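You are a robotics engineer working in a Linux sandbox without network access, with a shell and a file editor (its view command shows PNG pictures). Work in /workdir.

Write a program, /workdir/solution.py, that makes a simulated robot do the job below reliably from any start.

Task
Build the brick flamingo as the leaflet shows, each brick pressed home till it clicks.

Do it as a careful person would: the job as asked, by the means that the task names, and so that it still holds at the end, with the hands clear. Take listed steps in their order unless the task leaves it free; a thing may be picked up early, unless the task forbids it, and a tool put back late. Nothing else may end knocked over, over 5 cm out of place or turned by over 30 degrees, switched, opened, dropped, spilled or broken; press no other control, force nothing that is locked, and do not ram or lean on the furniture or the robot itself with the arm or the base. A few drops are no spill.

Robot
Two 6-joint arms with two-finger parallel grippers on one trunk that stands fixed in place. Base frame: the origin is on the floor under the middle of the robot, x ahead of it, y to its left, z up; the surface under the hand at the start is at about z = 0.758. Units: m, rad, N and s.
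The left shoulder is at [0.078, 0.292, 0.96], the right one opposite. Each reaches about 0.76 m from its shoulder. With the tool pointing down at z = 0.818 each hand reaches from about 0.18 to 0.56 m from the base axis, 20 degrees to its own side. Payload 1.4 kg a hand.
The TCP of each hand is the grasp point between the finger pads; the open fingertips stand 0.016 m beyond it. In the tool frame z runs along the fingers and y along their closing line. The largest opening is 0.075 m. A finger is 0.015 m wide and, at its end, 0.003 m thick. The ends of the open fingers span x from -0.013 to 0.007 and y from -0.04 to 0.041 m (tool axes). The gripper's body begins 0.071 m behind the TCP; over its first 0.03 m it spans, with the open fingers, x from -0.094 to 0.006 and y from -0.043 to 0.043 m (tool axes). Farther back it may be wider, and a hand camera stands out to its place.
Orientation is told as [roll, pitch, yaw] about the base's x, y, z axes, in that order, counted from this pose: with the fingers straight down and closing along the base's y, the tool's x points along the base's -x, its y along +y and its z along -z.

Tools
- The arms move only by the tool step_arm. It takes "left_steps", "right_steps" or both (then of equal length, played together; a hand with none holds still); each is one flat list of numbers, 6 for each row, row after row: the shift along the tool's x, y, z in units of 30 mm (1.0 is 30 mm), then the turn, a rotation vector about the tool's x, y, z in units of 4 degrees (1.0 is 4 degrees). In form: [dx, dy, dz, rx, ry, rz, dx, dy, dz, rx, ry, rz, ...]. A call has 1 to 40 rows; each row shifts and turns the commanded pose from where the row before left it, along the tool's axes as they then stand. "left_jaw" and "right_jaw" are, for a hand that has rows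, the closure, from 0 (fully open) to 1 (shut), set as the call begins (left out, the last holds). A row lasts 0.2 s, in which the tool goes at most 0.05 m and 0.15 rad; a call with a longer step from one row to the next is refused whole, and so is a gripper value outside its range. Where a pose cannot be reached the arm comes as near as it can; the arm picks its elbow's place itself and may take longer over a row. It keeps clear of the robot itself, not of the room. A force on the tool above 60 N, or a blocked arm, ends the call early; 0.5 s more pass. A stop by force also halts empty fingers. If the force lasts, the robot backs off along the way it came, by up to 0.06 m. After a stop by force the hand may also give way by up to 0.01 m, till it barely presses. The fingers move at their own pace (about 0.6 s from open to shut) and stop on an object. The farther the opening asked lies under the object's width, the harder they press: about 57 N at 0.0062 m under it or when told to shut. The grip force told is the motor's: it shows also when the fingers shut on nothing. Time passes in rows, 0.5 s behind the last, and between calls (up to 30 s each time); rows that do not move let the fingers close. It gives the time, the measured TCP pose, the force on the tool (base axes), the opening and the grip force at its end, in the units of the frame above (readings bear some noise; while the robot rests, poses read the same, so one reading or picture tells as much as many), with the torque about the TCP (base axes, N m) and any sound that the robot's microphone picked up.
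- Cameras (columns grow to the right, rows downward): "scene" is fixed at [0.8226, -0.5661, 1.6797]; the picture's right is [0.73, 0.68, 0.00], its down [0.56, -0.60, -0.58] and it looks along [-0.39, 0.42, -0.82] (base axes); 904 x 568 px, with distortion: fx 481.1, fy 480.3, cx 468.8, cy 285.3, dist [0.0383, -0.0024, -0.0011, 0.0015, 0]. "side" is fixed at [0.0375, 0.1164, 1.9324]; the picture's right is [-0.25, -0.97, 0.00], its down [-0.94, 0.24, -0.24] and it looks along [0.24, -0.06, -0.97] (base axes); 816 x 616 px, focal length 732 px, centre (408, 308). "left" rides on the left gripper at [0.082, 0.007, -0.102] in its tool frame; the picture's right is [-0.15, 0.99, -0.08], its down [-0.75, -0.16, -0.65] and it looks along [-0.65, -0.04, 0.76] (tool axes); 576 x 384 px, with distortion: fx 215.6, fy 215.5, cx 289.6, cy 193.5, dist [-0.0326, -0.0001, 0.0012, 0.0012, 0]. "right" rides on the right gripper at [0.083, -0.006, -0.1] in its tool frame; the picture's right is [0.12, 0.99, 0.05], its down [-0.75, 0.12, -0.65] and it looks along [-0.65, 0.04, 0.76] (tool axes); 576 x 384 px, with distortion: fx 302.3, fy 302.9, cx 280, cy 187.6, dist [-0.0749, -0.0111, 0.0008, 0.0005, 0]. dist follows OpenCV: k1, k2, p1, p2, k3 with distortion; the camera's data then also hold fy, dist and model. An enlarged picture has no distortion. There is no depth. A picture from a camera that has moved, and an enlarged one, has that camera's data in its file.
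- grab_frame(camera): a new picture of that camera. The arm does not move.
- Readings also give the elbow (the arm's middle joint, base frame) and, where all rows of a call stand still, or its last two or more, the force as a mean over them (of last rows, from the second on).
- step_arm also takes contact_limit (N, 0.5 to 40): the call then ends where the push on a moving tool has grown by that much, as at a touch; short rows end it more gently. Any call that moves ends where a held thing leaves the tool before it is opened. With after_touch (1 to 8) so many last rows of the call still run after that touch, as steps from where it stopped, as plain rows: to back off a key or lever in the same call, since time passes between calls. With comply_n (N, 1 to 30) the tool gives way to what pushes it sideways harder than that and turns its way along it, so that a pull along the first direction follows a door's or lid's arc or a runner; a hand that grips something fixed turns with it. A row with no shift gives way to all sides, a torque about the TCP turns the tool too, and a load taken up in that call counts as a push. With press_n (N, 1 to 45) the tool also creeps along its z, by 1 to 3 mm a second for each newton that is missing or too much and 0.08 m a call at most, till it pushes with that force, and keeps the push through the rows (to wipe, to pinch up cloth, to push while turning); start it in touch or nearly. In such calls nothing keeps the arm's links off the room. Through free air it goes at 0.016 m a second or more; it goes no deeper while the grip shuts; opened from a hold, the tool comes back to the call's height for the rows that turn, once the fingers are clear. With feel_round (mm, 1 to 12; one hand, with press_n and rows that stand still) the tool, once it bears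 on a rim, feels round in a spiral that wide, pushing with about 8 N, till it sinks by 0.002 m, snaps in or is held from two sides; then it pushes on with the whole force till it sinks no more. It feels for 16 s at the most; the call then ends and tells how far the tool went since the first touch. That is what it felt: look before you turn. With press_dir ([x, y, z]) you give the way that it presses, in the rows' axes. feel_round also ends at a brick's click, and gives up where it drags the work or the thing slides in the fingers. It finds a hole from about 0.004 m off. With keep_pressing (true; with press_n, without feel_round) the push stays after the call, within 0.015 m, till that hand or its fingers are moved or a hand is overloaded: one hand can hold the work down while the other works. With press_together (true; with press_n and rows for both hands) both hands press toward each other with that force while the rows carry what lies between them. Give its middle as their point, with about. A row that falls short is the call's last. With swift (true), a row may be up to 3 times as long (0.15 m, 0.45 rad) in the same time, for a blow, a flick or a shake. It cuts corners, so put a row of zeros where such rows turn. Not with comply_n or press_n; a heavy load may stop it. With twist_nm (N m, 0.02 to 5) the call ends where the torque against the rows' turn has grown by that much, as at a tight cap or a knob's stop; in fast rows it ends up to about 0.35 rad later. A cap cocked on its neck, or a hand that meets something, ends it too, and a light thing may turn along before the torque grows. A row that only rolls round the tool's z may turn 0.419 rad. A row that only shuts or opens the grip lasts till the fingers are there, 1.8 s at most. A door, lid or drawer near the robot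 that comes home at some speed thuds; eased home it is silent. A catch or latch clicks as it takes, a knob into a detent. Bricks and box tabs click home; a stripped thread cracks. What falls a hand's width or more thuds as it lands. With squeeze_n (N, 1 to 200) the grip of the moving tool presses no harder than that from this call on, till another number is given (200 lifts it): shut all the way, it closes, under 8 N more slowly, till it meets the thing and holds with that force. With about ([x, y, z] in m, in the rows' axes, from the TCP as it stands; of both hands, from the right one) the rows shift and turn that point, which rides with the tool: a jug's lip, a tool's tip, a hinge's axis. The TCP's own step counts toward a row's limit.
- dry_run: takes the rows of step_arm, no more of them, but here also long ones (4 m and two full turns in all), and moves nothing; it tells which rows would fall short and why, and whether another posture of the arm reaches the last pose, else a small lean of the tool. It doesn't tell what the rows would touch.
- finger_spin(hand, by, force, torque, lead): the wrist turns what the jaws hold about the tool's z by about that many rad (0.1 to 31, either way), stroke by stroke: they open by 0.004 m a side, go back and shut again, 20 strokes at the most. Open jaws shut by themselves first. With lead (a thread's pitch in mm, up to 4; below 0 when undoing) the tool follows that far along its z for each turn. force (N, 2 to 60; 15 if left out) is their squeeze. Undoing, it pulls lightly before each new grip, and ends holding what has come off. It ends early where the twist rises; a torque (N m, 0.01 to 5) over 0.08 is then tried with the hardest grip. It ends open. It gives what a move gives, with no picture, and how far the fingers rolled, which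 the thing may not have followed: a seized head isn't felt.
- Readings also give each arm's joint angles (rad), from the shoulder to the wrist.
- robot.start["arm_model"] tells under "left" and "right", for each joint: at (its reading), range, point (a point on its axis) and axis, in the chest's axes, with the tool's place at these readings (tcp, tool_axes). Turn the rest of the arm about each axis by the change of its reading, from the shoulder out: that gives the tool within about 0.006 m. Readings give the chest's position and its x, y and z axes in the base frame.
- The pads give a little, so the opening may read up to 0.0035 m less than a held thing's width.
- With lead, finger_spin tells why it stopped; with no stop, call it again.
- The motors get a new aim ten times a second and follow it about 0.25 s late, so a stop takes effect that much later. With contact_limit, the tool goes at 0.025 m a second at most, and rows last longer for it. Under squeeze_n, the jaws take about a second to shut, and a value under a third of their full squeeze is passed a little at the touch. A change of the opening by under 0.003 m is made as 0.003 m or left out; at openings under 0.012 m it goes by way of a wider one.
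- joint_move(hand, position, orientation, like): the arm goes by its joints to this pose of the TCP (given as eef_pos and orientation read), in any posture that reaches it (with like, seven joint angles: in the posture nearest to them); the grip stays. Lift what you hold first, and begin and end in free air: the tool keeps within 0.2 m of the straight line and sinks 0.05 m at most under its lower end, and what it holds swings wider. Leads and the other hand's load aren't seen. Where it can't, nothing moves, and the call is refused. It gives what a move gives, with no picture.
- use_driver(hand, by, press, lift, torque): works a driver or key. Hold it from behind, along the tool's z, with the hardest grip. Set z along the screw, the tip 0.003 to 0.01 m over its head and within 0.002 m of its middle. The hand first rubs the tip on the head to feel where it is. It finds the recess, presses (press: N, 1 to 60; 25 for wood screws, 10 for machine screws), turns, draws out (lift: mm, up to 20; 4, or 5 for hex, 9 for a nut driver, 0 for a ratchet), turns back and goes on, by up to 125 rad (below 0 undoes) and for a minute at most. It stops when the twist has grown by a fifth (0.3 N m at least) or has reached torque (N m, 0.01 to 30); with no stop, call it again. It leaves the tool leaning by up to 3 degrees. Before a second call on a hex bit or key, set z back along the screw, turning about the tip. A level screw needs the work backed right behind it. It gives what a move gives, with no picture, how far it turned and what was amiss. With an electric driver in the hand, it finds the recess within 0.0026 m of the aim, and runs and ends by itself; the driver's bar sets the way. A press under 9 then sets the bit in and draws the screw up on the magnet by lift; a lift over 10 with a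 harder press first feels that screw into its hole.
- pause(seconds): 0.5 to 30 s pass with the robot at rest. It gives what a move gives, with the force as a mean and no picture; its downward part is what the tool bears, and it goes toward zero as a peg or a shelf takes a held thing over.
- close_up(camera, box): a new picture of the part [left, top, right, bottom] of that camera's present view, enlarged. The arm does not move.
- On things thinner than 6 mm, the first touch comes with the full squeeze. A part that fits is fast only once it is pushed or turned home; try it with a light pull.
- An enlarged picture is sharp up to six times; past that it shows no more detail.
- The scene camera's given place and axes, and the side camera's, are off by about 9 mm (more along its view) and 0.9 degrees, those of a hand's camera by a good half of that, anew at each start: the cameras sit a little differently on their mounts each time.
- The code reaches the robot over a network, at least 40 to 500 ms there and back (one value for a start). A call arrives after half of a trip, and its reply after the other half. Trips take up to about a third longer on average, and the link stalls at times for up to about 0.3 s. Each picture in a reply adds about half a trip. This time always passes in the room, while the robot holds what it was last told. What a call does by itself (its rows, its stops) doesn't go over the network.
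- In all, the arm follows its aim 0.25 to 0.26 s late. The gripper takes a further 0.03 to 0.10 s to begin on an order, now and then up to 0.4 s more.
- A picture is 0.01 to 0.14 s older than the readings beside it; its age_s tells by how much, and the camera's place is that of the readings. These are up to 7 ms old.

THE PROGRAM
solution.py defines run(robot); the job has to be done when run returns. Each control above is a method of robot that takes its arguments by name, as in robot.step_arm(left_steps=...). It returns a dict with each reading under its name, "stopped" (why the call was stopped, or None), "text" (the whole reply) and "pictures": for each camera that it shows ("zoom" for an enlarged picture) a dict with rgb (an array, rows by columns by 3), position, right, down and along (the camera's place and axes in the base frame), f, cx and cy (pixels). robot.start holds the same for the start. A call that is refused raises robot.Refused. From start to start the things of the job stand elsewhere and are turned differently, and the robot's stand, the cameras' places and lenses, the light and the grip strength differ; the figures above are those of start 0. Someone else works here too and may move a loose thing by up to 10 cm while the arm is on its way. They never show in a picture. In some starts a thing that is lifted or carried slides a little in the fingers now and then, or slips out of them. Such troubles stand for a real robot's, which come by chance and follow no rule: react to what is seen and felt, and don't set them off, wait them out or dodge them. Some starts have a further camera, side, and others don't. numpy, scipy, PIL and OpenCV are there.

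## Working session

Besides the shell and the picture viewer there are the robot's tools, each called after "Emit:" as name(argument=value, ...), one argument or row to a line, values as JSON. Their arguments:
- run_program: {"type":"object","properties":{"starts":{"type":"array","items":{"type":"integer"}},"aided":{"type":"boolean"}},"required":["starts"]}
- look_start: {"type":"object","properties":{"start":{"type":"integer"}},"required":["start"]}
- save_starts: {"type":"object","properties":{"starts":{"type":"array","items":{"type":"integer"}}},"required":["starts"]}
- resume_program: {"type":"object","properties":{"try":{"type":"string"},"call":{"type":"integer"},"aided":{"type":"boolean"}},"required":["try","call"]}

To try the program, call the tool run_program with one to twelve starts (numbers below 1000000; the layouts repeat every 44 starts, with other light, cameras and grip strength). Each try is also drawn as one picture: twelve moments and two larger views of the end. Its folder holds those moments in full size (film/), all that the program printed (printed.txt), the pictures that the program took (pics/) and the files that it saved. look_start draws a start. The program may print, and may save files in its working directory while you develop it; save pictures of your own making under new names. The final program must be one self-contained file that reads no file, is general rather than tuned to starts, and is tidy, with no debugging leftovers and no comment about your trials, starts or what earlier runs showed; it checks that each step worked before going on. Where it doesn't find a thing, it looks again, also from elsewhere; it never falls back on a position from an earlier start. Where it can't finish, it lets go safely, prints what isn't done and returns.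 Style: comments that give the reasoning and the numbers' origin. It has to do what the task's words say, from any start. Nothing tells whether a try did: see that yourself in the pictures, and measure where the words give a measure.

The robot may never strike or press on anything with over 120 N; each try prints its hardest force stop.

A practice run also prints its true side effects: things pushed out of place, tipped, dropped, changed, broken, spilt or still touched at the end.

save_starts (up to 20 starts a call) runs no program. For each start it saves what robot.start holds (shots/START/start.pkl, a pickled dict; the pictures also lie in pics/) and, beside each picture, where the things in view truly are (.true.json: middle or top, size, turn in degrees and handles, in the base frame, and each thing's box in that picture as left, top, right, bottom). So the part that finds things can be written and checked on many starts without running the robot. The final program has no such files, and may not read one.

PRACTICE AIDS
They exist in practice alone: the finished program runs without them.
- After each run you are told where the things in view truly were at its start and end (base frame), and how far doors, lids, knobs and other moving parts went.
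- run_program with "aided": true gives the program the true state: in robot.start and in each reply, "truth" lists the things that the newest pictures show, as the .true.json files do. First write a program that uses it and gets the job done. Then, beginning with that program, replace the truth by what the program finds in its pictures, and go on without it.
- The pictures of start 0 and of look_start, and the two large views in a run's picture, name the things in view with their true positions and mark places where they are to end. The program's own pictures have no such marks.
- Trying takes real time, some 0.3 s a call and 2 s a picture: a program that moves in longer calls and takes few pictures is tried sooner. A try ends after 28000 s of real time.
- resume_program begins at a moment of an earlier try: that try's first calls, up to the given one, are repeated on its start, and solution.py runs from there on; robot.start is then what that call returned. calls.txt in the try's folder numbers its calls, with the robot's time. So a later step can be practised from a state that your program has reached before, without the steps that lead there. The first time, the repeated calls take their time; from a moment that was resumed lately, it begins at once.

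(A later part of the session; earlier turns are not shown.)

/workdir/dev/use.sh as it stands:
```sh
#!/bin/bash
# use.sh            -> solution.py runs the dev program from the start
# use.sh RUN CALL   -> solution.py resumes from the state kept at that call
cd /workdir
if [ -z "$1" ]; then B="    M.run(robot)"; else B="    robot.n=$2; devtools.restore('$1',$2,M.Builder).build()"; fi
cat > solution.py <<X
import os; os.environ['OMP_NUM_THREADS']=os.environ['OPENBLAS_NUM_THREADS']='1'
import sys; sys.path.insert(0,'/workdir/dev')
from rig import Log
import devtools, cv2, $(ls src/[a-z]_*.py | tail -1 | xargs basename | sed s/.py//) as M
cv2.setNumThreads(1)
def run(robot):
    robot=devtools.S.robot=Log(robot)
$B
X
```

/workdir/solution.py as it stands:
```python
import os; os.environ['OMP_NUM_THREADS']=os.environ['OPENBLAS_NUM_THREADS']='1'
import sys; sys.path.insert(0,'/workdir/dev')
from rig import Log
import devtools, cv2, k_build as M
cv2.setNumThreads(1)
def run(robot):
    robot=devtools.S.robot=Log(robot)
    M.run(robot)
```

Emit:
resume_program(
  try="031_start101",
  call=551,
)

```text
start 101: the program ran to its end; ended at 937 s after 5 calls; force stops 0; side effects: flamingo is still touched; picture: runs/035_start101/film.png
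truly, at the start (base frame, m): light blue base plate middle [0.364, 0.142, 0.768], turned -91.0 degrees; light green two-by-two building plate middle [0.305, 0.362, 0.773], turned -2.0 degrees; orange round brick middle [0.239, 0.16, 0.774], turned -18.0 degrees; orange round brick middle [0.176, 0.558, 0.774], turned -121.0 degrees; orange round brick middle [0.507, -0.045, 0.779], turned 5.0 degrees; orange round brick middle [0.372, -0.385, 0.774], turned -177.0 degrees; pink two-by-six brick middle [0.463, 0.504, 0.776], turned -92.0 degrees; pink two-by-four brick middle [0.456, 0.024, 0.774], turned -118.0 degrees; white two-by-two sloped brick middle [0.249, 0.057, 0.774], turned 156.0 degrees; pink round brick middle [0.268, 0.246, 0.782], turned 152.0 degrees; red two-by-two sloped brick middle [0.277, -0.019, 0.774], turned -130.0 degrees; pink round brick middle [0.44, -0.232, 0.779], turned -128.0 degrees; pink two-by-three brick middle [0.573, -0.37, 0.774], turned 129.0 degrees; white one-by-two brick middle [0.181, 0.264, 0.774], turned 125.0 degrees; black two-by-two sloped brick middle [0.467, 0.161, 0.774], turned -174.0 degrees; pink two-by-two building plate middle [0.378, 0.013, 0.768], turned 32.0 degrees
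truly, at the end (base frame, m): light blue base plate middle [0.36, 0.137, 0.768], turned -91.0 degrees; light green two-by-two building plate middle [0.391, 0.073, 0.774], turned -91.0 degrees; orange round brick middle [0.36, 0.121, 0.781], turned 89.0 degrees; orange round brick middle [0.36, 0.121, 0.8], turned 89.0 degrees; orange round brick middle [0.36, 0.169, 0.781], turned 89.0 degrees; orange round brick middle [0.36, 0.169, 0.8], turned 89.0 degrees; pink two-by-six brick middle [0.36, 0.137, 0.819], turned 89.0 degrees; pink two-by-four brick middle [0.36, 0.153, 0.838], turned 89.0 degrees; white two-by-two sloped brick middle [0.359, 0.105, 0.838], turned -91.0 degrees; pink round brick middle [0.36, 0.169, 0.858], turned 89.0 degrees; red two-by-two sloped brick middle [0.36, 0.137, 0.858], turned -91.0 degrees; pink round brick middle [0.242, 0.094, 0.803], turned -135.0 degrees; pink two-by-three brick middle [0.573, -0.37, 0.774], turned 129.0 degrees; white one-by-two brick middle [0.181, 0.264, 0.774], turned 125.0 degrees; black two-by-two sloped brick middle [0.352, 0.437, 0.779], turned -90.0 degrees; pink two-by-two building plate middle [0.378, 0.013, 0.768], turned 32.0 degrees
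```

```bash
cd /workdir && cat runs/035_start101/out.txt | cut -c1-150; dev/use.sh; cp -r src bak/src_036
```

```text
#5    left brick 0.235 [10 5.05 25 0.40 3.60 -1.86]
```

```bash
cd /workdir && wc -l src/* && cat src/k_build.py
```

```text
      0 src/__pycache__
    185 src/a_geom.py
    223 src/b_shapes.py
    201 src/c_fit.py
    222 src/d_find.py
    249 src/e_arm.py
     40 src/f_calib.py
    181 src/g_bench.py
    390 src/h_plan.py
      2 src/header.txt
    217 src/i_look.py
    186 src/j_join.py
    441 src/k_build.py
   2537 totalwc: src/__pycache__: Is a directory
```

```bash
cd /workdir && cat dev/use.sh dev/build.py dev/ed.py dev/sum.sh dev/show.sh dev/recog.py dev/pics.py; ls dev
```

```text
#!/bin/bash
# use.sh            -> solution.py runs the dev program from the start
# use.sh RUN CALL   -> solution.py resumes from the state kept at that call
cd /workdir
if [ -z "$1" ]; then B="    M.run(robot)"; else B="    robot.n=$2; devtools.restore('$1',$2,M.Builder).build()"; fi
cat > solution.py <<X
import os; os.environ['OMP_NUM_THREADS']=os.environ['OPENBLAS_NUM_THREADS']='1'
import sys; sys.path.insert(0,'/workdir/dev')
from rig import Log
import devtools, cv2, $(ls src/[a-z]_*.py | tail -1 | xargs basename | sed s/.py//) as M
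cv2.setNumThreads(1)
def run(robot):
    robot=devtools.S.robot=Log(robot)
$B
X
"""src/*.py -> solution.py (or the given file), without the lines marked DEV"""
import glob,re,sys
out=open('/workdir/src/header.txt').read()
for f in sorted(glob.glob('/workdir/src/[a-z]_*.py')):
    lines=[l for l in open(f).read().split('\n') if not l.rstrip().endswith('# DEV') and not re.match(r'from [a-z]_\w+ import \*',l)]
    out+='\n'.join(lines).strip('\n')+'\n\n\n'
out=out.rstrip('\n')+'\n'
open(sys.argv[1] if len(sys.argv)>1 else '/workdir/solution.py','w').write(out)
print(len(out.split('\n')),'lines; longest',max(map(len,out.split('\n'))))
def sub(f,a,b):
    f='/workdir/src/'+[x for x in __import__('os').listdir('/workdir/src') if x.startswith(f+'_') and x.endswith('.py')][0]
    s=open(f).read(); assert s.count(a)==1,(f,a,s.count(a)); open(f,'w').write(s.replace(a,b))

def cut(f,a,b,new=''):
    """replace from a up to (not including) b"""
    import glob
    f=glob.glob(f'/workdir/src/{f}_*.py')[0]; s=open(f).read(); assert s.count(a)==1,(a,s.count(a)); i=s.index(a); j=s.index(b,i) if b else len(s); open(f,'w').write(s[:i]+new+s[j:]); return s[i:j]
#!/bin/bash
for d in /workdir/runs/$1*; do echo -n "$(basename $d): "; grep -aE "BUILT|INTERR|tight|put |top press|twist -?[12]|^#[0-9]* slide|clearing|fell short|rake|upset" $d/out.txt | sed -E 's/ BUILT /:B/; s/INTERRUPTED the //; s/(put) .*/\1/; s/pick .*(twist [-0-9]*).*/\1/; s/ \[.*//' | cut -c2-75 | paste -sd'|' ; done
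#!/bin/bash
# show.sh RUN FROM TO [width]
awk -v a=$2 -v b=$3 '{n=substr($1,2)+0} n>=a&&n<=b' /workdir/runs/$1/out.txt | grep -v "   build\|search done" | sed -E 's/ resid.*//; s/ +/ /g; s/([0-9]\.[0-9])[0-9]+/\1/g' | cut -c1-${4:-150}
"""recog.py RUN N... : what recognise finds in logged hand pictures"""
import sys; sys.path.insert(0,'/workdir/dev')
from st import *
def hand_picture(j,C,n):
    a={a.hand:a for a in j.arms}[C[n][1]['camera']]; m=n-1
    while C[m][0]=='close_up': m-=1
    a.note(C[m][2]); a.robot.n=n; return a.look(np.zeros((1,3)))
if __name__=='__main__':
    devtools.S.quiet=True
    run=sys.argv[1]; C=calls(run); j=state(run,[k['n'] for k in notes(run,'state')][1],C)
    ns=[int(n) for n in sys.argv[2:] if '-' not in n]+[n for a in sys.argv[2:] if '-' in a for n in range(*map(int,a.split('-'))) if C[n][0]=='close_up' and C[n][1]['camera'] in('left','right')]
    for n in ns:
        r=[(s.shape.name,(s.pose[:3,3]/MM).round().tolist(),round(s.score,2)) for s in recognise(hand_picture(j,C,n),j.bench.table)]
        if r or len(ns)<10: print(n,r)
"""pics.py OUT RUN:N ... -> montage of logged pictures, with the fits drawn where it was a 'measure'"""
import sys; sys.path.insert(0,'/workdir/dev')
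from viz import *
ims=[]; cache={}
for a in sys.argv[2:]:
    run,n=a.split(':'); raw=n.endswith('r'); n=int(n.rstrip('r'))
    if run not in cache: cache={run:(calls(run),{k['n']:k for k in notes(run,'measure')})}
    C,M=cache[run]; pic=picture_from(zoom(C,n)); items=[]
    if n in M and not raw:
        k=M[n]; pic.screens=[(Jaws(k['gap']),inv(k['mount']))]; sh=FLAMINGO[k['step']][0]
        parts=[(s,inv(k['slot'])@T) for s,T in FLAMINGO[:k['step']]]
        items=[(Outline(pic,[(sh,np.eye(4))],k['held']),k['held']),(Outline(pic,parts,k['model'],[(sh,k['held'])]),k['model'])]
    im=cv2.resize(overlay(pic,items),(576,384),interpolation=cv2.INTER_AREA); cv2.putText(im,a,(5,18),0,.55,(0,255,255),1,cv2.LINE_AA); ims.append(im)
w=2 if len(ims)<=4 else 3
while len(ims)%w: ims.append(ims[0]*0)
cv2.imwrite(sys.argv[1],np.vstack([np.hstack(ims[i:i+w]) for i in range(0,len(ims),w)]))
__pycache__
attaches.py
build.py
cal_data.py
col.py
colour_data.py
devtools.py
ed.py
exp.py
geomcal.py
heard.py
landings.py
lint.py
mapview.py
montage.py
pics.py
pops.py
presses.py
recog.py
refit.py
replay.py
rig.py
shots.py
show.sh
st.py
sum.sh
tips.py
use.sh
viz.py
```

```bash
cd /workdir && cat src/k_build.py
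```

```text
from j_join import *


# ----------------------------------------------------------------------------
# Picking up, putting down and pressing on
# ----------------------------------------------------------------------------

PATIENCE = 20             # so many rounds of work may pass before the next brick is on
# The steps whose bricks carry no other.
TOPS = [step for step, (shape, _) in enumerate(FLAMINGO) if shape in (GREEN_PLATE, WHITE_SLOPE, RED_SLOPE, PINK_PLATE)]


class Builder(Lookout):
    def __init__(self, robot):
        super().__init__(robot)
        self.route = self.taken_at = None       # of the brick in hand

    def reach_for(self, arm, brick, grip, gap):
        """Bring the open hand to a loose brick. Someone may have moved that
        meanwhile, so it is looked at from above and again from close by."""
        bench, shape, planned = self.bench, brick.shape, brick.pose
        bench.tried.append(planned @ grip)
        self.go_near(arm, arm.above(planned @ grip, approach_height(planned @ grip)), gap)
        place, radius = planned[:3, 3], shape.reach + 25 * MM
        self.take_in(arm.look(ball(place, radius), 1.0), place, radius + 40 * MM, brick)
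        if brick not in bench.loose:
            self.last_seen = place
            raise Interrupted(f"the {shape.name} is no longer there")
        goal = brick.pose @ grip
        if off_by(shape, inv(planned) @ brick.pose) > 12 * MM or arm.ease(goal) < -0.02:
            raise Interrupted(f"the {shape.name} has moved")
        arm.glide(arm.above(goal, LIFT), shift(z=3 * MM) @ goal)
        # Seen between the fingertips, the brick is placed free of the arm's errors.
        picture = arm.look(ball(apply(brick.pose, shape.middle), shape.reach + 6 * MM), 1.0)
        fit = locate_brick(picture, shape, brick.pose, 6 * MM)
        seen = arm.camera @ fit.pose
        trace("   down", fit.score, (seen - brick.pose)[:3, 3] / MM, (arm.pose - seen @ grip)[:3, 3] / MM)  # DEV
        if fit.score < 0.4:
            raise Interrupted(f"the {shape.name} is not between the fingers")
        brick.pose = frame(brick.pose[:3, :3], seen[:3, 3])
        arm.settle(brick.pose @ grip, 1.2 * MM)
        trace("   settled", (arm.pose - brick.pose @ grip)[:3, 3] / MM)  # DEV

    def pick(self, route):
        bench, arm, brick, grip, shape = self.bench, route.arm, route.brick, route.grip, route.brick.shape
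        width, span = Grips(shape, [route.square, grip]).width
        trace("pick", arm.hand, shape.name, brick.pose[:3, 3] / MM, "lean", Grips(shape, [grip]).lean / DEG, "twist", Grips(shape, [grip]).skew[0] / DEG, "pad", Grips(shape, [grip]).pad[0] / MM, arm.kin.inverse(brick.pose @ grip))  # DEV
        self.reach_for(arm, brick, grip, span + 2 * FINGER_ROOM)
        if (arm.pose - brick.pose @ grip)[2, 3] > shape.height / 4 + 1.5 * MM:
            raise Interrupted(f"something keeps the fingers from the {shape.name}")
        # Where the fingers catch a tray's rim along with the brick, they try again higher up.
        for higher in np.arange(0, 11, 2) * MM:
            arm.send([arm.read] * 2, 10 * MM, gap=0)
            if arm.gap < span + 3 * MM:
                break
            trace("   too wide", arm.gap / MM, (arm.pose - brick.pose @ grip)[:3, 3] / MM)  # DEV
            arm.grip(span + 2 * FINGER_ROOM)
            arm.settle(shift(z=higher + 2 * MM) @ brick.pose @ grip, 0.8 * MM)
        if not width - 4 * MM < arm.gap < span + 3 * MM:
            raise Interrupted(f"the fingers did not shut on the sides of the {shape.name}")
        bench.loose.remove(brick)
        self.route, self.taken_at = route, arm.pose
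        arm.held, brick.pose = brick, inv(shift(z=higher) @ route.square)
        arm.glide(arm.above(arm.pose, 45 * MM))

    @staticmethod
    def check_hold(arm):
        """Measure how the brick sits in the fingers, where it may have slid or
        turned; tells whether it was seen."""
        brick = arm.held
        if arm.gap < 8 * MM:
            raise Interrupted(f"the {brick.shape.name} slipped out")
        picture = arm.look(ball(apply(arm.pose @ brick.pose, brick.shape.middle), brick.shape.reach + 14 * MM), 1.0)
        slips = [shift(*PAD + 7 * MM * depth * EZ) @ turn([0, 10 * DEG * pitch, 0]) @ shift(*-PAD)
                 @ brick.pose @ spin(EZ, 12 * DEG * twist)
                 for pitch, depth, twist in sorted(lattice(range(-4, 5), [0, 1], range(-4, 5)), key=norm)
                 if not twist or abs(pitch) + depth < 2]
        fit = best_fit((locate_brick(picture, brick.shape, arm.pose @ slip, 10 * MM) for slip in slips), 0.62)
        trace("   hold", fit.score, mmdeg(inv(brick.pose) @ arm.mount @ fit.pose), arm.gap / MM)  # DEV
        keep("hold", n=arm.robot.n, shape=brick.shape.name, pose=fit.pose, mount=arm.mount, gap=arm.gap)  # DEV
        if fit.score > 0.42:
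            brick.pose = arm.mount @ fit.pose
        return fit.score > 0.42

    def put_down(self, arm, spot):
        brick = arm.held
        trace("put", arm.hand, brick.shape.name, spot[:3, 3] / MM, yaw_of(spot) / DEG)  # DEV
        self.bench.tried.append(spot @ inv(brick.pose))
        self.go_near(arm, arm.above(spot @ inv(brick.pose), 45 * MM))
        if not self.check_hold(arm) or arm.ease(spot @ inv(brick.pose)) < -0.02:
            raise Interrupted(f"the {brick.shape.name} has turned in the fingers")
        # The arm is soft enough to stop harmlessly on a tray's floor, 5 mm higher.
        self.land(arm, spot @ inv(brick.pose))
        trace("   landed", mmdeg(inv(spot) @ arm.pose @ brick.pose))  # DEV
        if (arm.pose @ brick.pose - spot)[2, 3] > 10 * MM:
            paint(self.bench.clutter, apply(spot, brick.shape.sole), 1)
            raise Interrupted("something lies where the brick was to be put down")
        self.bench.tried.pop()
        self.leave(arm)

    def put_back(self, arm):
        trace("put back")  # DEV
        self.bench.tried.append(self.taken_at)
        self.go_near(arm, arm.above(self.taken_at, 45 * MM))
        self.land(arm, self.taken_at)
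        self.leave(arm)

    @staticmethod
    def land(arm, goal):
        """Go down to goal and rest lightly on what is there."""
        commands = arm.leading(arm.kin.inverse(straight_way(arm.pose, goal)))
        arm.send(commands + [commands[-1] + TOUCH * arm.bearing(goal, apply(goal, PAD))], 10 * MM)

    @staticmethod
    def draw(arm, move):
        """Move along the table, resting lightly on what is under the fingertips."""
        way = straight_way(arm.pose, shift(*move) @ arm.pose)
        arm.send([command + TOUCH * arm.bearing(T, apply(T, PAD))
                  for command, T in zip(arm.leading(arm.kin.inverse(way)), way)], 8 * MM)
        arm.send([arm.read], 10 * MM)

    def rake(self, brick, arm, hook, move):
        trace("rake", arm.hand, brick.shape.name, brick.pose[:3, 3] / MM, move / MM, arm.kin.inverse(brick.pose @ hook))  # DEV
        self.reach_for(arm, brick, shift(z=HOVER) @ hook, RAKE_GAP)
        self.land(arm, brick.pose @ hook)
        trace("   hooked", (arm.pose - brick.pose @ hook)[:3, 3] / MM)  # DEV
        self.draw(arm, move)
        self.bench.tried.append(arm.pose)
        brick.pose = shift(*move) @ brick.pose
        self.last_seen = brick.pose[:3, 3]
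        arm.glide(arm.above(arm.pose, LIFT), step=8 * MM)
        self.inspect(self.last_seen, brick)

    def let_go(self, arm, room, rise):
        """Open the jaws by room and lift the hand off; rise() tells how far the work has
        come along. What clings to a finger is set down and let go once more, and
        rocking the hand frees a fingertip that is jammed between studs."""
        low, gap, tip = arm.pose, arm.gap + room, shift(z=16 * MM)
        for strokes in (0, 0, 10, 10, 20):
            arm.grip(gap)
            rocking = [shift(z=0.7 * MM * (k % 10)) @ low @ tip @ spin(EY, (-1) ** k * 12 * DEG) @ inv(tip)
                       for k in range(strokes)]
            arm.glide(*rocking, arm.above(low, LIFT), step=8 * MM)
            if rise() < LIFT / 3:
                return
            trace("   CLINGS")  # DEV
            arm.glide(low, step=8 * MM)
            arm.grip(0)
            self.land(arm, low)
        raise GiveUp("a brick sticks to the fingers")

    def leave(self, arm):
        shape, held = arm.held.shape, arm.held.pose
        place = arm.pose @ held

        def rise():
            picture = arm.look(ball(apply(arm.pose @ held, shape.middle), shape.reach + 20 * MM), 1.0)
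            fit = best_fit((locate_brick(picture, shape, T, 12 * MM) for T in (place, arm.pose @ held)), 0.65)
            trace("   left brick", fit.score, mmdeg(inv(place) @ arm.camera @ fit.pose))  # DEV
            return (arm.camera @ fit.pose - place)[2, 3] if fit.score > 0.5 else 0

        arm.send([arm.read], 10 * MM)            # opened under a load, the hand would lunge
        self.bench.loose.append(Brick(shape, resting(place)))
        arm.held = None
        self.let_go(arm, 2 * FINGER_ROOM, rise)

    def attach(self, arm, slot):
        bench, shape, step = self.bench, arm.held.shape, len(self.bench.built)
        trace("attach", arm.hand, shape.name, arm.kin.inverse(bench.plate @ slot @ inv(arm.held.pose)), "lean", Grips(shape, [inv(arm.held.pose)]).lean[0] / DEG)  # DEV
        bench.tried.append(bench.plate @ slot @ inv(arm.held.pose))
        joining = Joining(bench, arm, slot)
        self.travel(arm, joining.tool_for(1, LIFT))
        if not self.check_hold(arm):
            raise Interrupted(f"the {shape.name} is not seen in the fingers")
        try:
            rest = joining.run()
        except self.mishaps as why:
            if not joining.caught and arm.clicks == joining.clicks:
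                raise
            trace("   let go, caught:", why)  # DEV
            rest = joining.unloaded()            # carried off, the brick would take the model along
        arm.send([rest], 10 * MM)
        arm.held, self.last_seen = None, arm.pose[:3, 3]
        if joining.home:
            bench.built = FLAMINGO[:step + 1]
        # Among the plate's studs there is little room to open.
        self.let_go(arm, 5 * MM if shape is GREEN_PLATE else 2 * FINGER_ROOM, lambda: self.model_rise(arm))
        if not joining.home:
            self.press_home(arm, step, joining.clicks)
        bench.built, bench.tried, self.last_seen = FLAMINGO[:step + 1], [], None

    def model_rise(self, arm):
        bench = self.bench
        fit = recognise_build(arm.look(apply(bench.plate, BASE.corners)), bench.table, bench.built, bench.plate)
        trace("   left", fit and mmdeg(inv(bench.plate) @ arm.camera @ fit.pose))  # DEV
        return (arm.camera @ fit.pose - bench.plate)[2, 3] if fit else 0

    def seating(self, arm, step):
        """How high this step's brick sits over its place, now that the hand has left it."""
        bench, (shape, slot) = self.bench, FLAMINGO[step]
        picture = arm.look(ball((bench.plate @ slot)[:3, 3], 48 * MM), 1.0)
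        rough = best_fit((locate_level(picture, FLAMINGO[:step + 1] + bench.built[step + 1:], bench.plate, radius)
                          for radius in (6 * MM, 13 * MM)), 0.7).pose
        fits = {height: Fit(picture, FLAMINGO[:step] + [(shape, slot @ shift(z=height))] + bench.built[step + 1:], rough)
                for height in np.arange(0, 4.5, 0.7) * MM}
        scores = {height: fit.outline.score(fit.pose, fit.outline.part == step) for height, fit in fits.items()}
        height = max(fits, key=lambda height: scores[height] + fits[height].score)
        trace("   seating", height / MM, list(scores.values()), fits[height].score)  # DEV
        if min(scores[height], fits[height].score) < 0.4:
            raise Interrupted(f"the {shape.name} has not stayed on its studs")
        bench.plate = upright(picture.camera @ fits[height].pose @ slot) @ inv(slot)
        return height

    def push_studs(self, arms, step, force, aside=0):
        """Press on a brick of the model with the fingertips."""
        bench, (shape, slot) = self.bench, FLAMINGO[step]
        along = np.clip(apply(inv(slot), push_point(step, aside))[0], *shape.studs.centres[[0, -1], 0])
        touches, relief = stud_touches(shape, along), bench.relief(parts=bench.built[:step] + bench.built[step + 1:])
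        costs = np.array([fitting_cost(arm, touches, step, bench, relief)[0] - (arm is self.active) for arm in arms])
        if not np.isfinite(costs.min()):
            raise Interrupted(f"the top of the {shape.name} is out of reach")
        which, index = cheapest(costs)
        arm, touch, place = arms[which], touches.frames[index], bench.plate @ slot
        self.travel(arm, arm.above(place @ touch, 20 * MM), STUD_GAP)
        # A brick that sits askew is found by itself; one that the tower hides, by the tower.
        picture = arm.look(ball(place[:3, 3], 48 * MM), 1.0)
        groups = [(shape, np.eye(4))], [(part, inv(slot) @ T) for part, T in bench.built]
        fit = best_fit((locate_level(picture, parts, place, radius) for radius in (5 * MM, 12 * MM) for parts in groups), 0.65)
        trace("   top seen", fit.score, len(set(fit.outline.part)), mmdeg(inv(place) @ picture.camera @ fit.pose))  # DEV
        if fit.score > 0.5:
            place = upright(picture.camera @ fit.pose)
        goal = place @ touch
        arm.glide(goal)
        arm.settle(goal, 1.5 * MM)
        trace("   top settled", step, arm.hand, costs.min(), touches.lean[index] / DEG, mmdeg(inv(goal) @ arm.pose))  # DEV
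        clicks = arm.clicks  # DEV
        landed = arm.sent + arm.kin.inverse(shift(z=-3 * MM) @ arm.pose) - arm.joints
        arm.push(landed, force, apply(place, along * EX))
        trace("   top press", force, arm.clicks - clicks, mmdeg(inv(goal) @ arm.pose))  # DEV
        arm.glide(arm.above(arm.pose, 20 * MM), step=8 * MM)

    def press_home(self, arm, step, clicks):
        """For a brick that had to be let go before it was seen and heard to go home."""
        for force, aside in PUSHES[1:]:
            if self.seating(arm, step) < STUD_HEIGHT / 2 and arm.clicks > clicks:
                return
            self.push_studs([arm], step, force, aside)
        if self.seating(arm, step) > MM:
            raise Interrupted(f"the {FLAMINGO[step][0].name} would not go home")

    def deliver(self, arm):
        """Take the held brick to the model, or to a spot from which it can go on."""
        bench, brick, route = self.bench, arm.held, self.route
        if not self.check_hold(arm):
            return self.put_back(arm)
        fitting, stopping = route.fitting(arm, Grips(brick.shape, [inv(brick.pose)]))[:, 0], np.zeros(0)
        if fitting.min() > REGRIP + 2:
            stopping = route.stopping(arm, Grips(brick.shape, like_turns(brick.shape) @ inv(brick.pose)))
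        trace("deliver", fitting, stopping.min(initial=np.inf))  # DEV
        if stopping.min(initial=np.inf) + 1 < fitting.min():
            spot, way = cheapest(stopping)
            return self.put_down(arm, route.spots[spot] @ like_turns(brick.shape)[way])
        if not np.isfinite(fitting.min()):
            return self.put_back(arm)
        planned = bench.plate
        if not self.check_build(arm):
            self.find_build()
        if off_by(BASE, inv(planned) @ bench.plate) > 15 * MM:
            raise Interrupted("the model has moved")
        return self.attach(arm, FLAMINGO[len(bench.built)][1] @ brick.shape.turns[fitting.argmin()])

    def slide_plate(self, move):
        """Draw the plate along the table; tells whether a hand can do that."""
        bench, grips, relief = self.bench, plate_grips(), self.bench.relief(parts=self.bench.built[1:])
        costs = np.array([sum(taking_cost(arm, grips, shift(*share * move) @ bench.plate, relief, bench) for share in (0, 1))
                          for arm in self.arms])
        if not np.isfinite(costs.min()):
            return False
        which, index = cheapest(costs)
        arm, grip, gap = self.arms[which], grips.frames[index], grips.width[index] + 3 * MM
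        trace("slide", move / MM, arm.hand, costs.min(), grips.pad[index] / MM, grips.lean[index] / DEG)  # DEV
        bench.tried.append(bench.plate @ grip)
        self.travel(arm, arm.above(bench.plate @ grip, LIFT), gap)
        arm.glide(shift(z=9 * MM) @ bench.plate @ grip)
        fit = locate(arm.look(apply(bench.plate, BASE.corners)), bench.built, bench.plate, 7 * MM)
        trace("   over plate", fit.score, mmdeg(inv(bench.plate) @ arm.camera @ fit.pose))  # DEV
        if fit.score > 0.5:
            goal = upright(arm.camera @ fit.pose) @ grip
            arm.settle(shift(z=8 * MM) @ goal, 1.2 * MM)
            self.land(arm, goal)
            trace("   on plate", mmdeg(inv(goal) @ arm.pose))  # DEV
            arm.grip(0)
            trace("   pinched", arm.gap / MM, mmdeg(inv(goal) @ arm.pose))  # DEV
            self.draw(arm, move)
            arm.grip(arm.gap + 4 * MM)
            bench.plate = shift(*move) @ bench.plate
        arm.glide(arm.above(arm.pose, LIFT), step=8 * MM)
        if not self.check_build(arm):
            self.find_build()
        trace("   slid to", bench.plate[:3, 3] / MM, yaw_of(bench.plate) / DEG)  # DEV
        self.choose_facing()
        return True

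    def choose_facing(self):
        """The bare plate looks the same turned round, so the flamingo may face either way."""
        bench, options = self.bench, []
        for bench.plate in bench.plate @ BASE.turns[:2 if len(bench.built) == 1 else 1]:
            reliefs = ((step, bench.relief(bench.loose, parts=FLAMINGO[:step])) for step in range(1, len(FLAMINGO)))
            costs = [min(fitting_cost(arm, GRIPS[FLAMINGO[step][0]], step, bench, relief).min() for arm in self.arms)
                     for step, relief in reliefs]
            trace("facing", np.array(costs))  # DEV
            options.append((np.minimum(costs, 50).sum(), bench.plate))
        bench.plate = min(options, key=lambda option: option[0])[1]

    def make_room(self, urgency=1):
        """Bring the plate within easy reach, and move bricks that are in its way
        or that the model would wall in. Tells whether anything was done."""
        move, clearings = best_slide(self.bench, self.arms, urgency)
        for route in clearings if move.any() else walled_in(self.bench, self.arms):
            if np.isfinite(route.plan()):
                trace("clearing")  # DEV
                self.pick(route)
                self.deliver(route.arm)
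                return True
        return move.any() and self.slide_plate(move)

    def fetch(self):
        """Pick up a brick for the next step of the leaflet and deliver it."""
        bench = self.bench
        shape = FLAMINGO[len(bench.built)][0]
        self.search([shape], self.last_seen)
        self.last_seen, options = None, []
        for brick in sorted((brick for brick in bench.loose if brick.shape is shape),
                            key=lambda brick: norm((brick.pose - bench.plate)[:3, 3])):
            route = Route(bench, self.arms, brick)
            options.append((route.plan(), route))
            if options[-1][0] < REGRIP + 1:
                break
        if not options:
            raise GiveUp(f"no {shape.name} was found")
        cost, route = min(options, key=lambda option: option[0])
        trace("plan", [option[0] for option in options])  # DEV
        raking = best_rake(bench, self.arms, route.brick)
        if raking:
            self.rake(route.brick, *raking)
        elif np.isfinite(cost):
            self.pick(route)
            self.deliver(route.arm)
        elif not any(self.make_room(urgency) for urgency in (2, 5, 20, 100)):
            raise GiveUp(f"the {shape.name} cannot be brought to its place")

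    def recover(self):
        """After something went wrong, get the hand clear."""
        arm = self.active
        if arm is None:
            return
        if arm.held and arm.gap < 8 * MM:
            arm.held, self.last_seen = None, arm.pose[:3, 3]
        if not arm.held:
            arm.send([arm.read] * 2, 10 * MM, gap=arm.gap + 5 * MM)
        arm.glide(arm.above(arm.pose, LIFT))

    @contextlib.contextmanager
    def attempt(self):
        try:
            yield
        except self.mishaps as why:
            trace("INTERRUPTED", why)  # DEV
            with contextlib.suppress(*self.mishaps):
                self.recover()

    def add_brick(self):
        """Work till one more brick is on the model."""
        bench, step = self.bench, len(self.bench.built)
        for count in range(PATIENCE):
            checkpoint(self)  # DEV
            with self.attempt():
                if not self.surveyed:
                    self.survey()
                    self.choose_facing()
                elif self.active and self.active.held:
                    self.route.renew()
                    self.deliver(self.active)
                elif count > PATIENCE / 2 or not self.make_room():
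                    self.fetch()
            if len(bench.built) > step:
                trace("BUILT", step)  # DEV
                return
        raise GiveUp("too many attempts failed")

    @property
    def fast_joints(self):
        return sum(arm.clicks - arm.pops for arm in self.arms)

    def firm_up(self):
        """Pressing one brick on can spring another's joint. The tops are then pressed
        once more, and all bricks under them with them. Tells whether all are fast."""
        # Two joints that spring at once make one sound, so after a pop the count alone won't do.
        due, sure = len(FLAMINGO) - 1, not any(arm.pops for arm in self.arms)
        # Two bricks share the top plate's load, so the later rounds press over each of them in turn.
        for force, aside in (26, 0), (38, -8), (38, 8), (42, 0):
            checkpoint(self)  # DEV
            trace("firm up", sure, self.fast_joints, due)  # DEV
            if sure and self.fast_joints >= due:
                break
            due, sure = max(due, self.fast_joints), True
            with self.attempt():
                self.check_build(self.nearer_arm(self.bench.plate[:3, 3]))
            for step in TOPS[::-1]:
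                with self.attempt():
                    self.push_studs(self.arms, step, force, aside)
            self.withdraw()
        return self.fast_joints >= due

    def withdraw(self):
        """Leave nothing in the fingers and nothing touched."""
        arm = self.active
        with contextlib.suppress(*self.mishaps):
            if arm and arm.held:
                self.put_back(arm)
        for _ in range(3):
            with self.attempt():
                if self.active:
                    self.park(self.active)

    def build(self):
        try:
            while len(self.bench.built) < len(FLAMINGO):
                self.add_brick()
        except GiveUp as why:
            left = ", ".join(shape.name for shape, _ in FLAMINGO[len(self.bench.built):])
            print(f"Not finished, as {why}. Still to go on: {left}.")
            return
        finally:
            self.withdraw()
        if not self.firm_up():
            print("All bricks are on, but a joint may be loose: not every one was heard to click home.")


def run(robot):
    Builder(robot).build()
```

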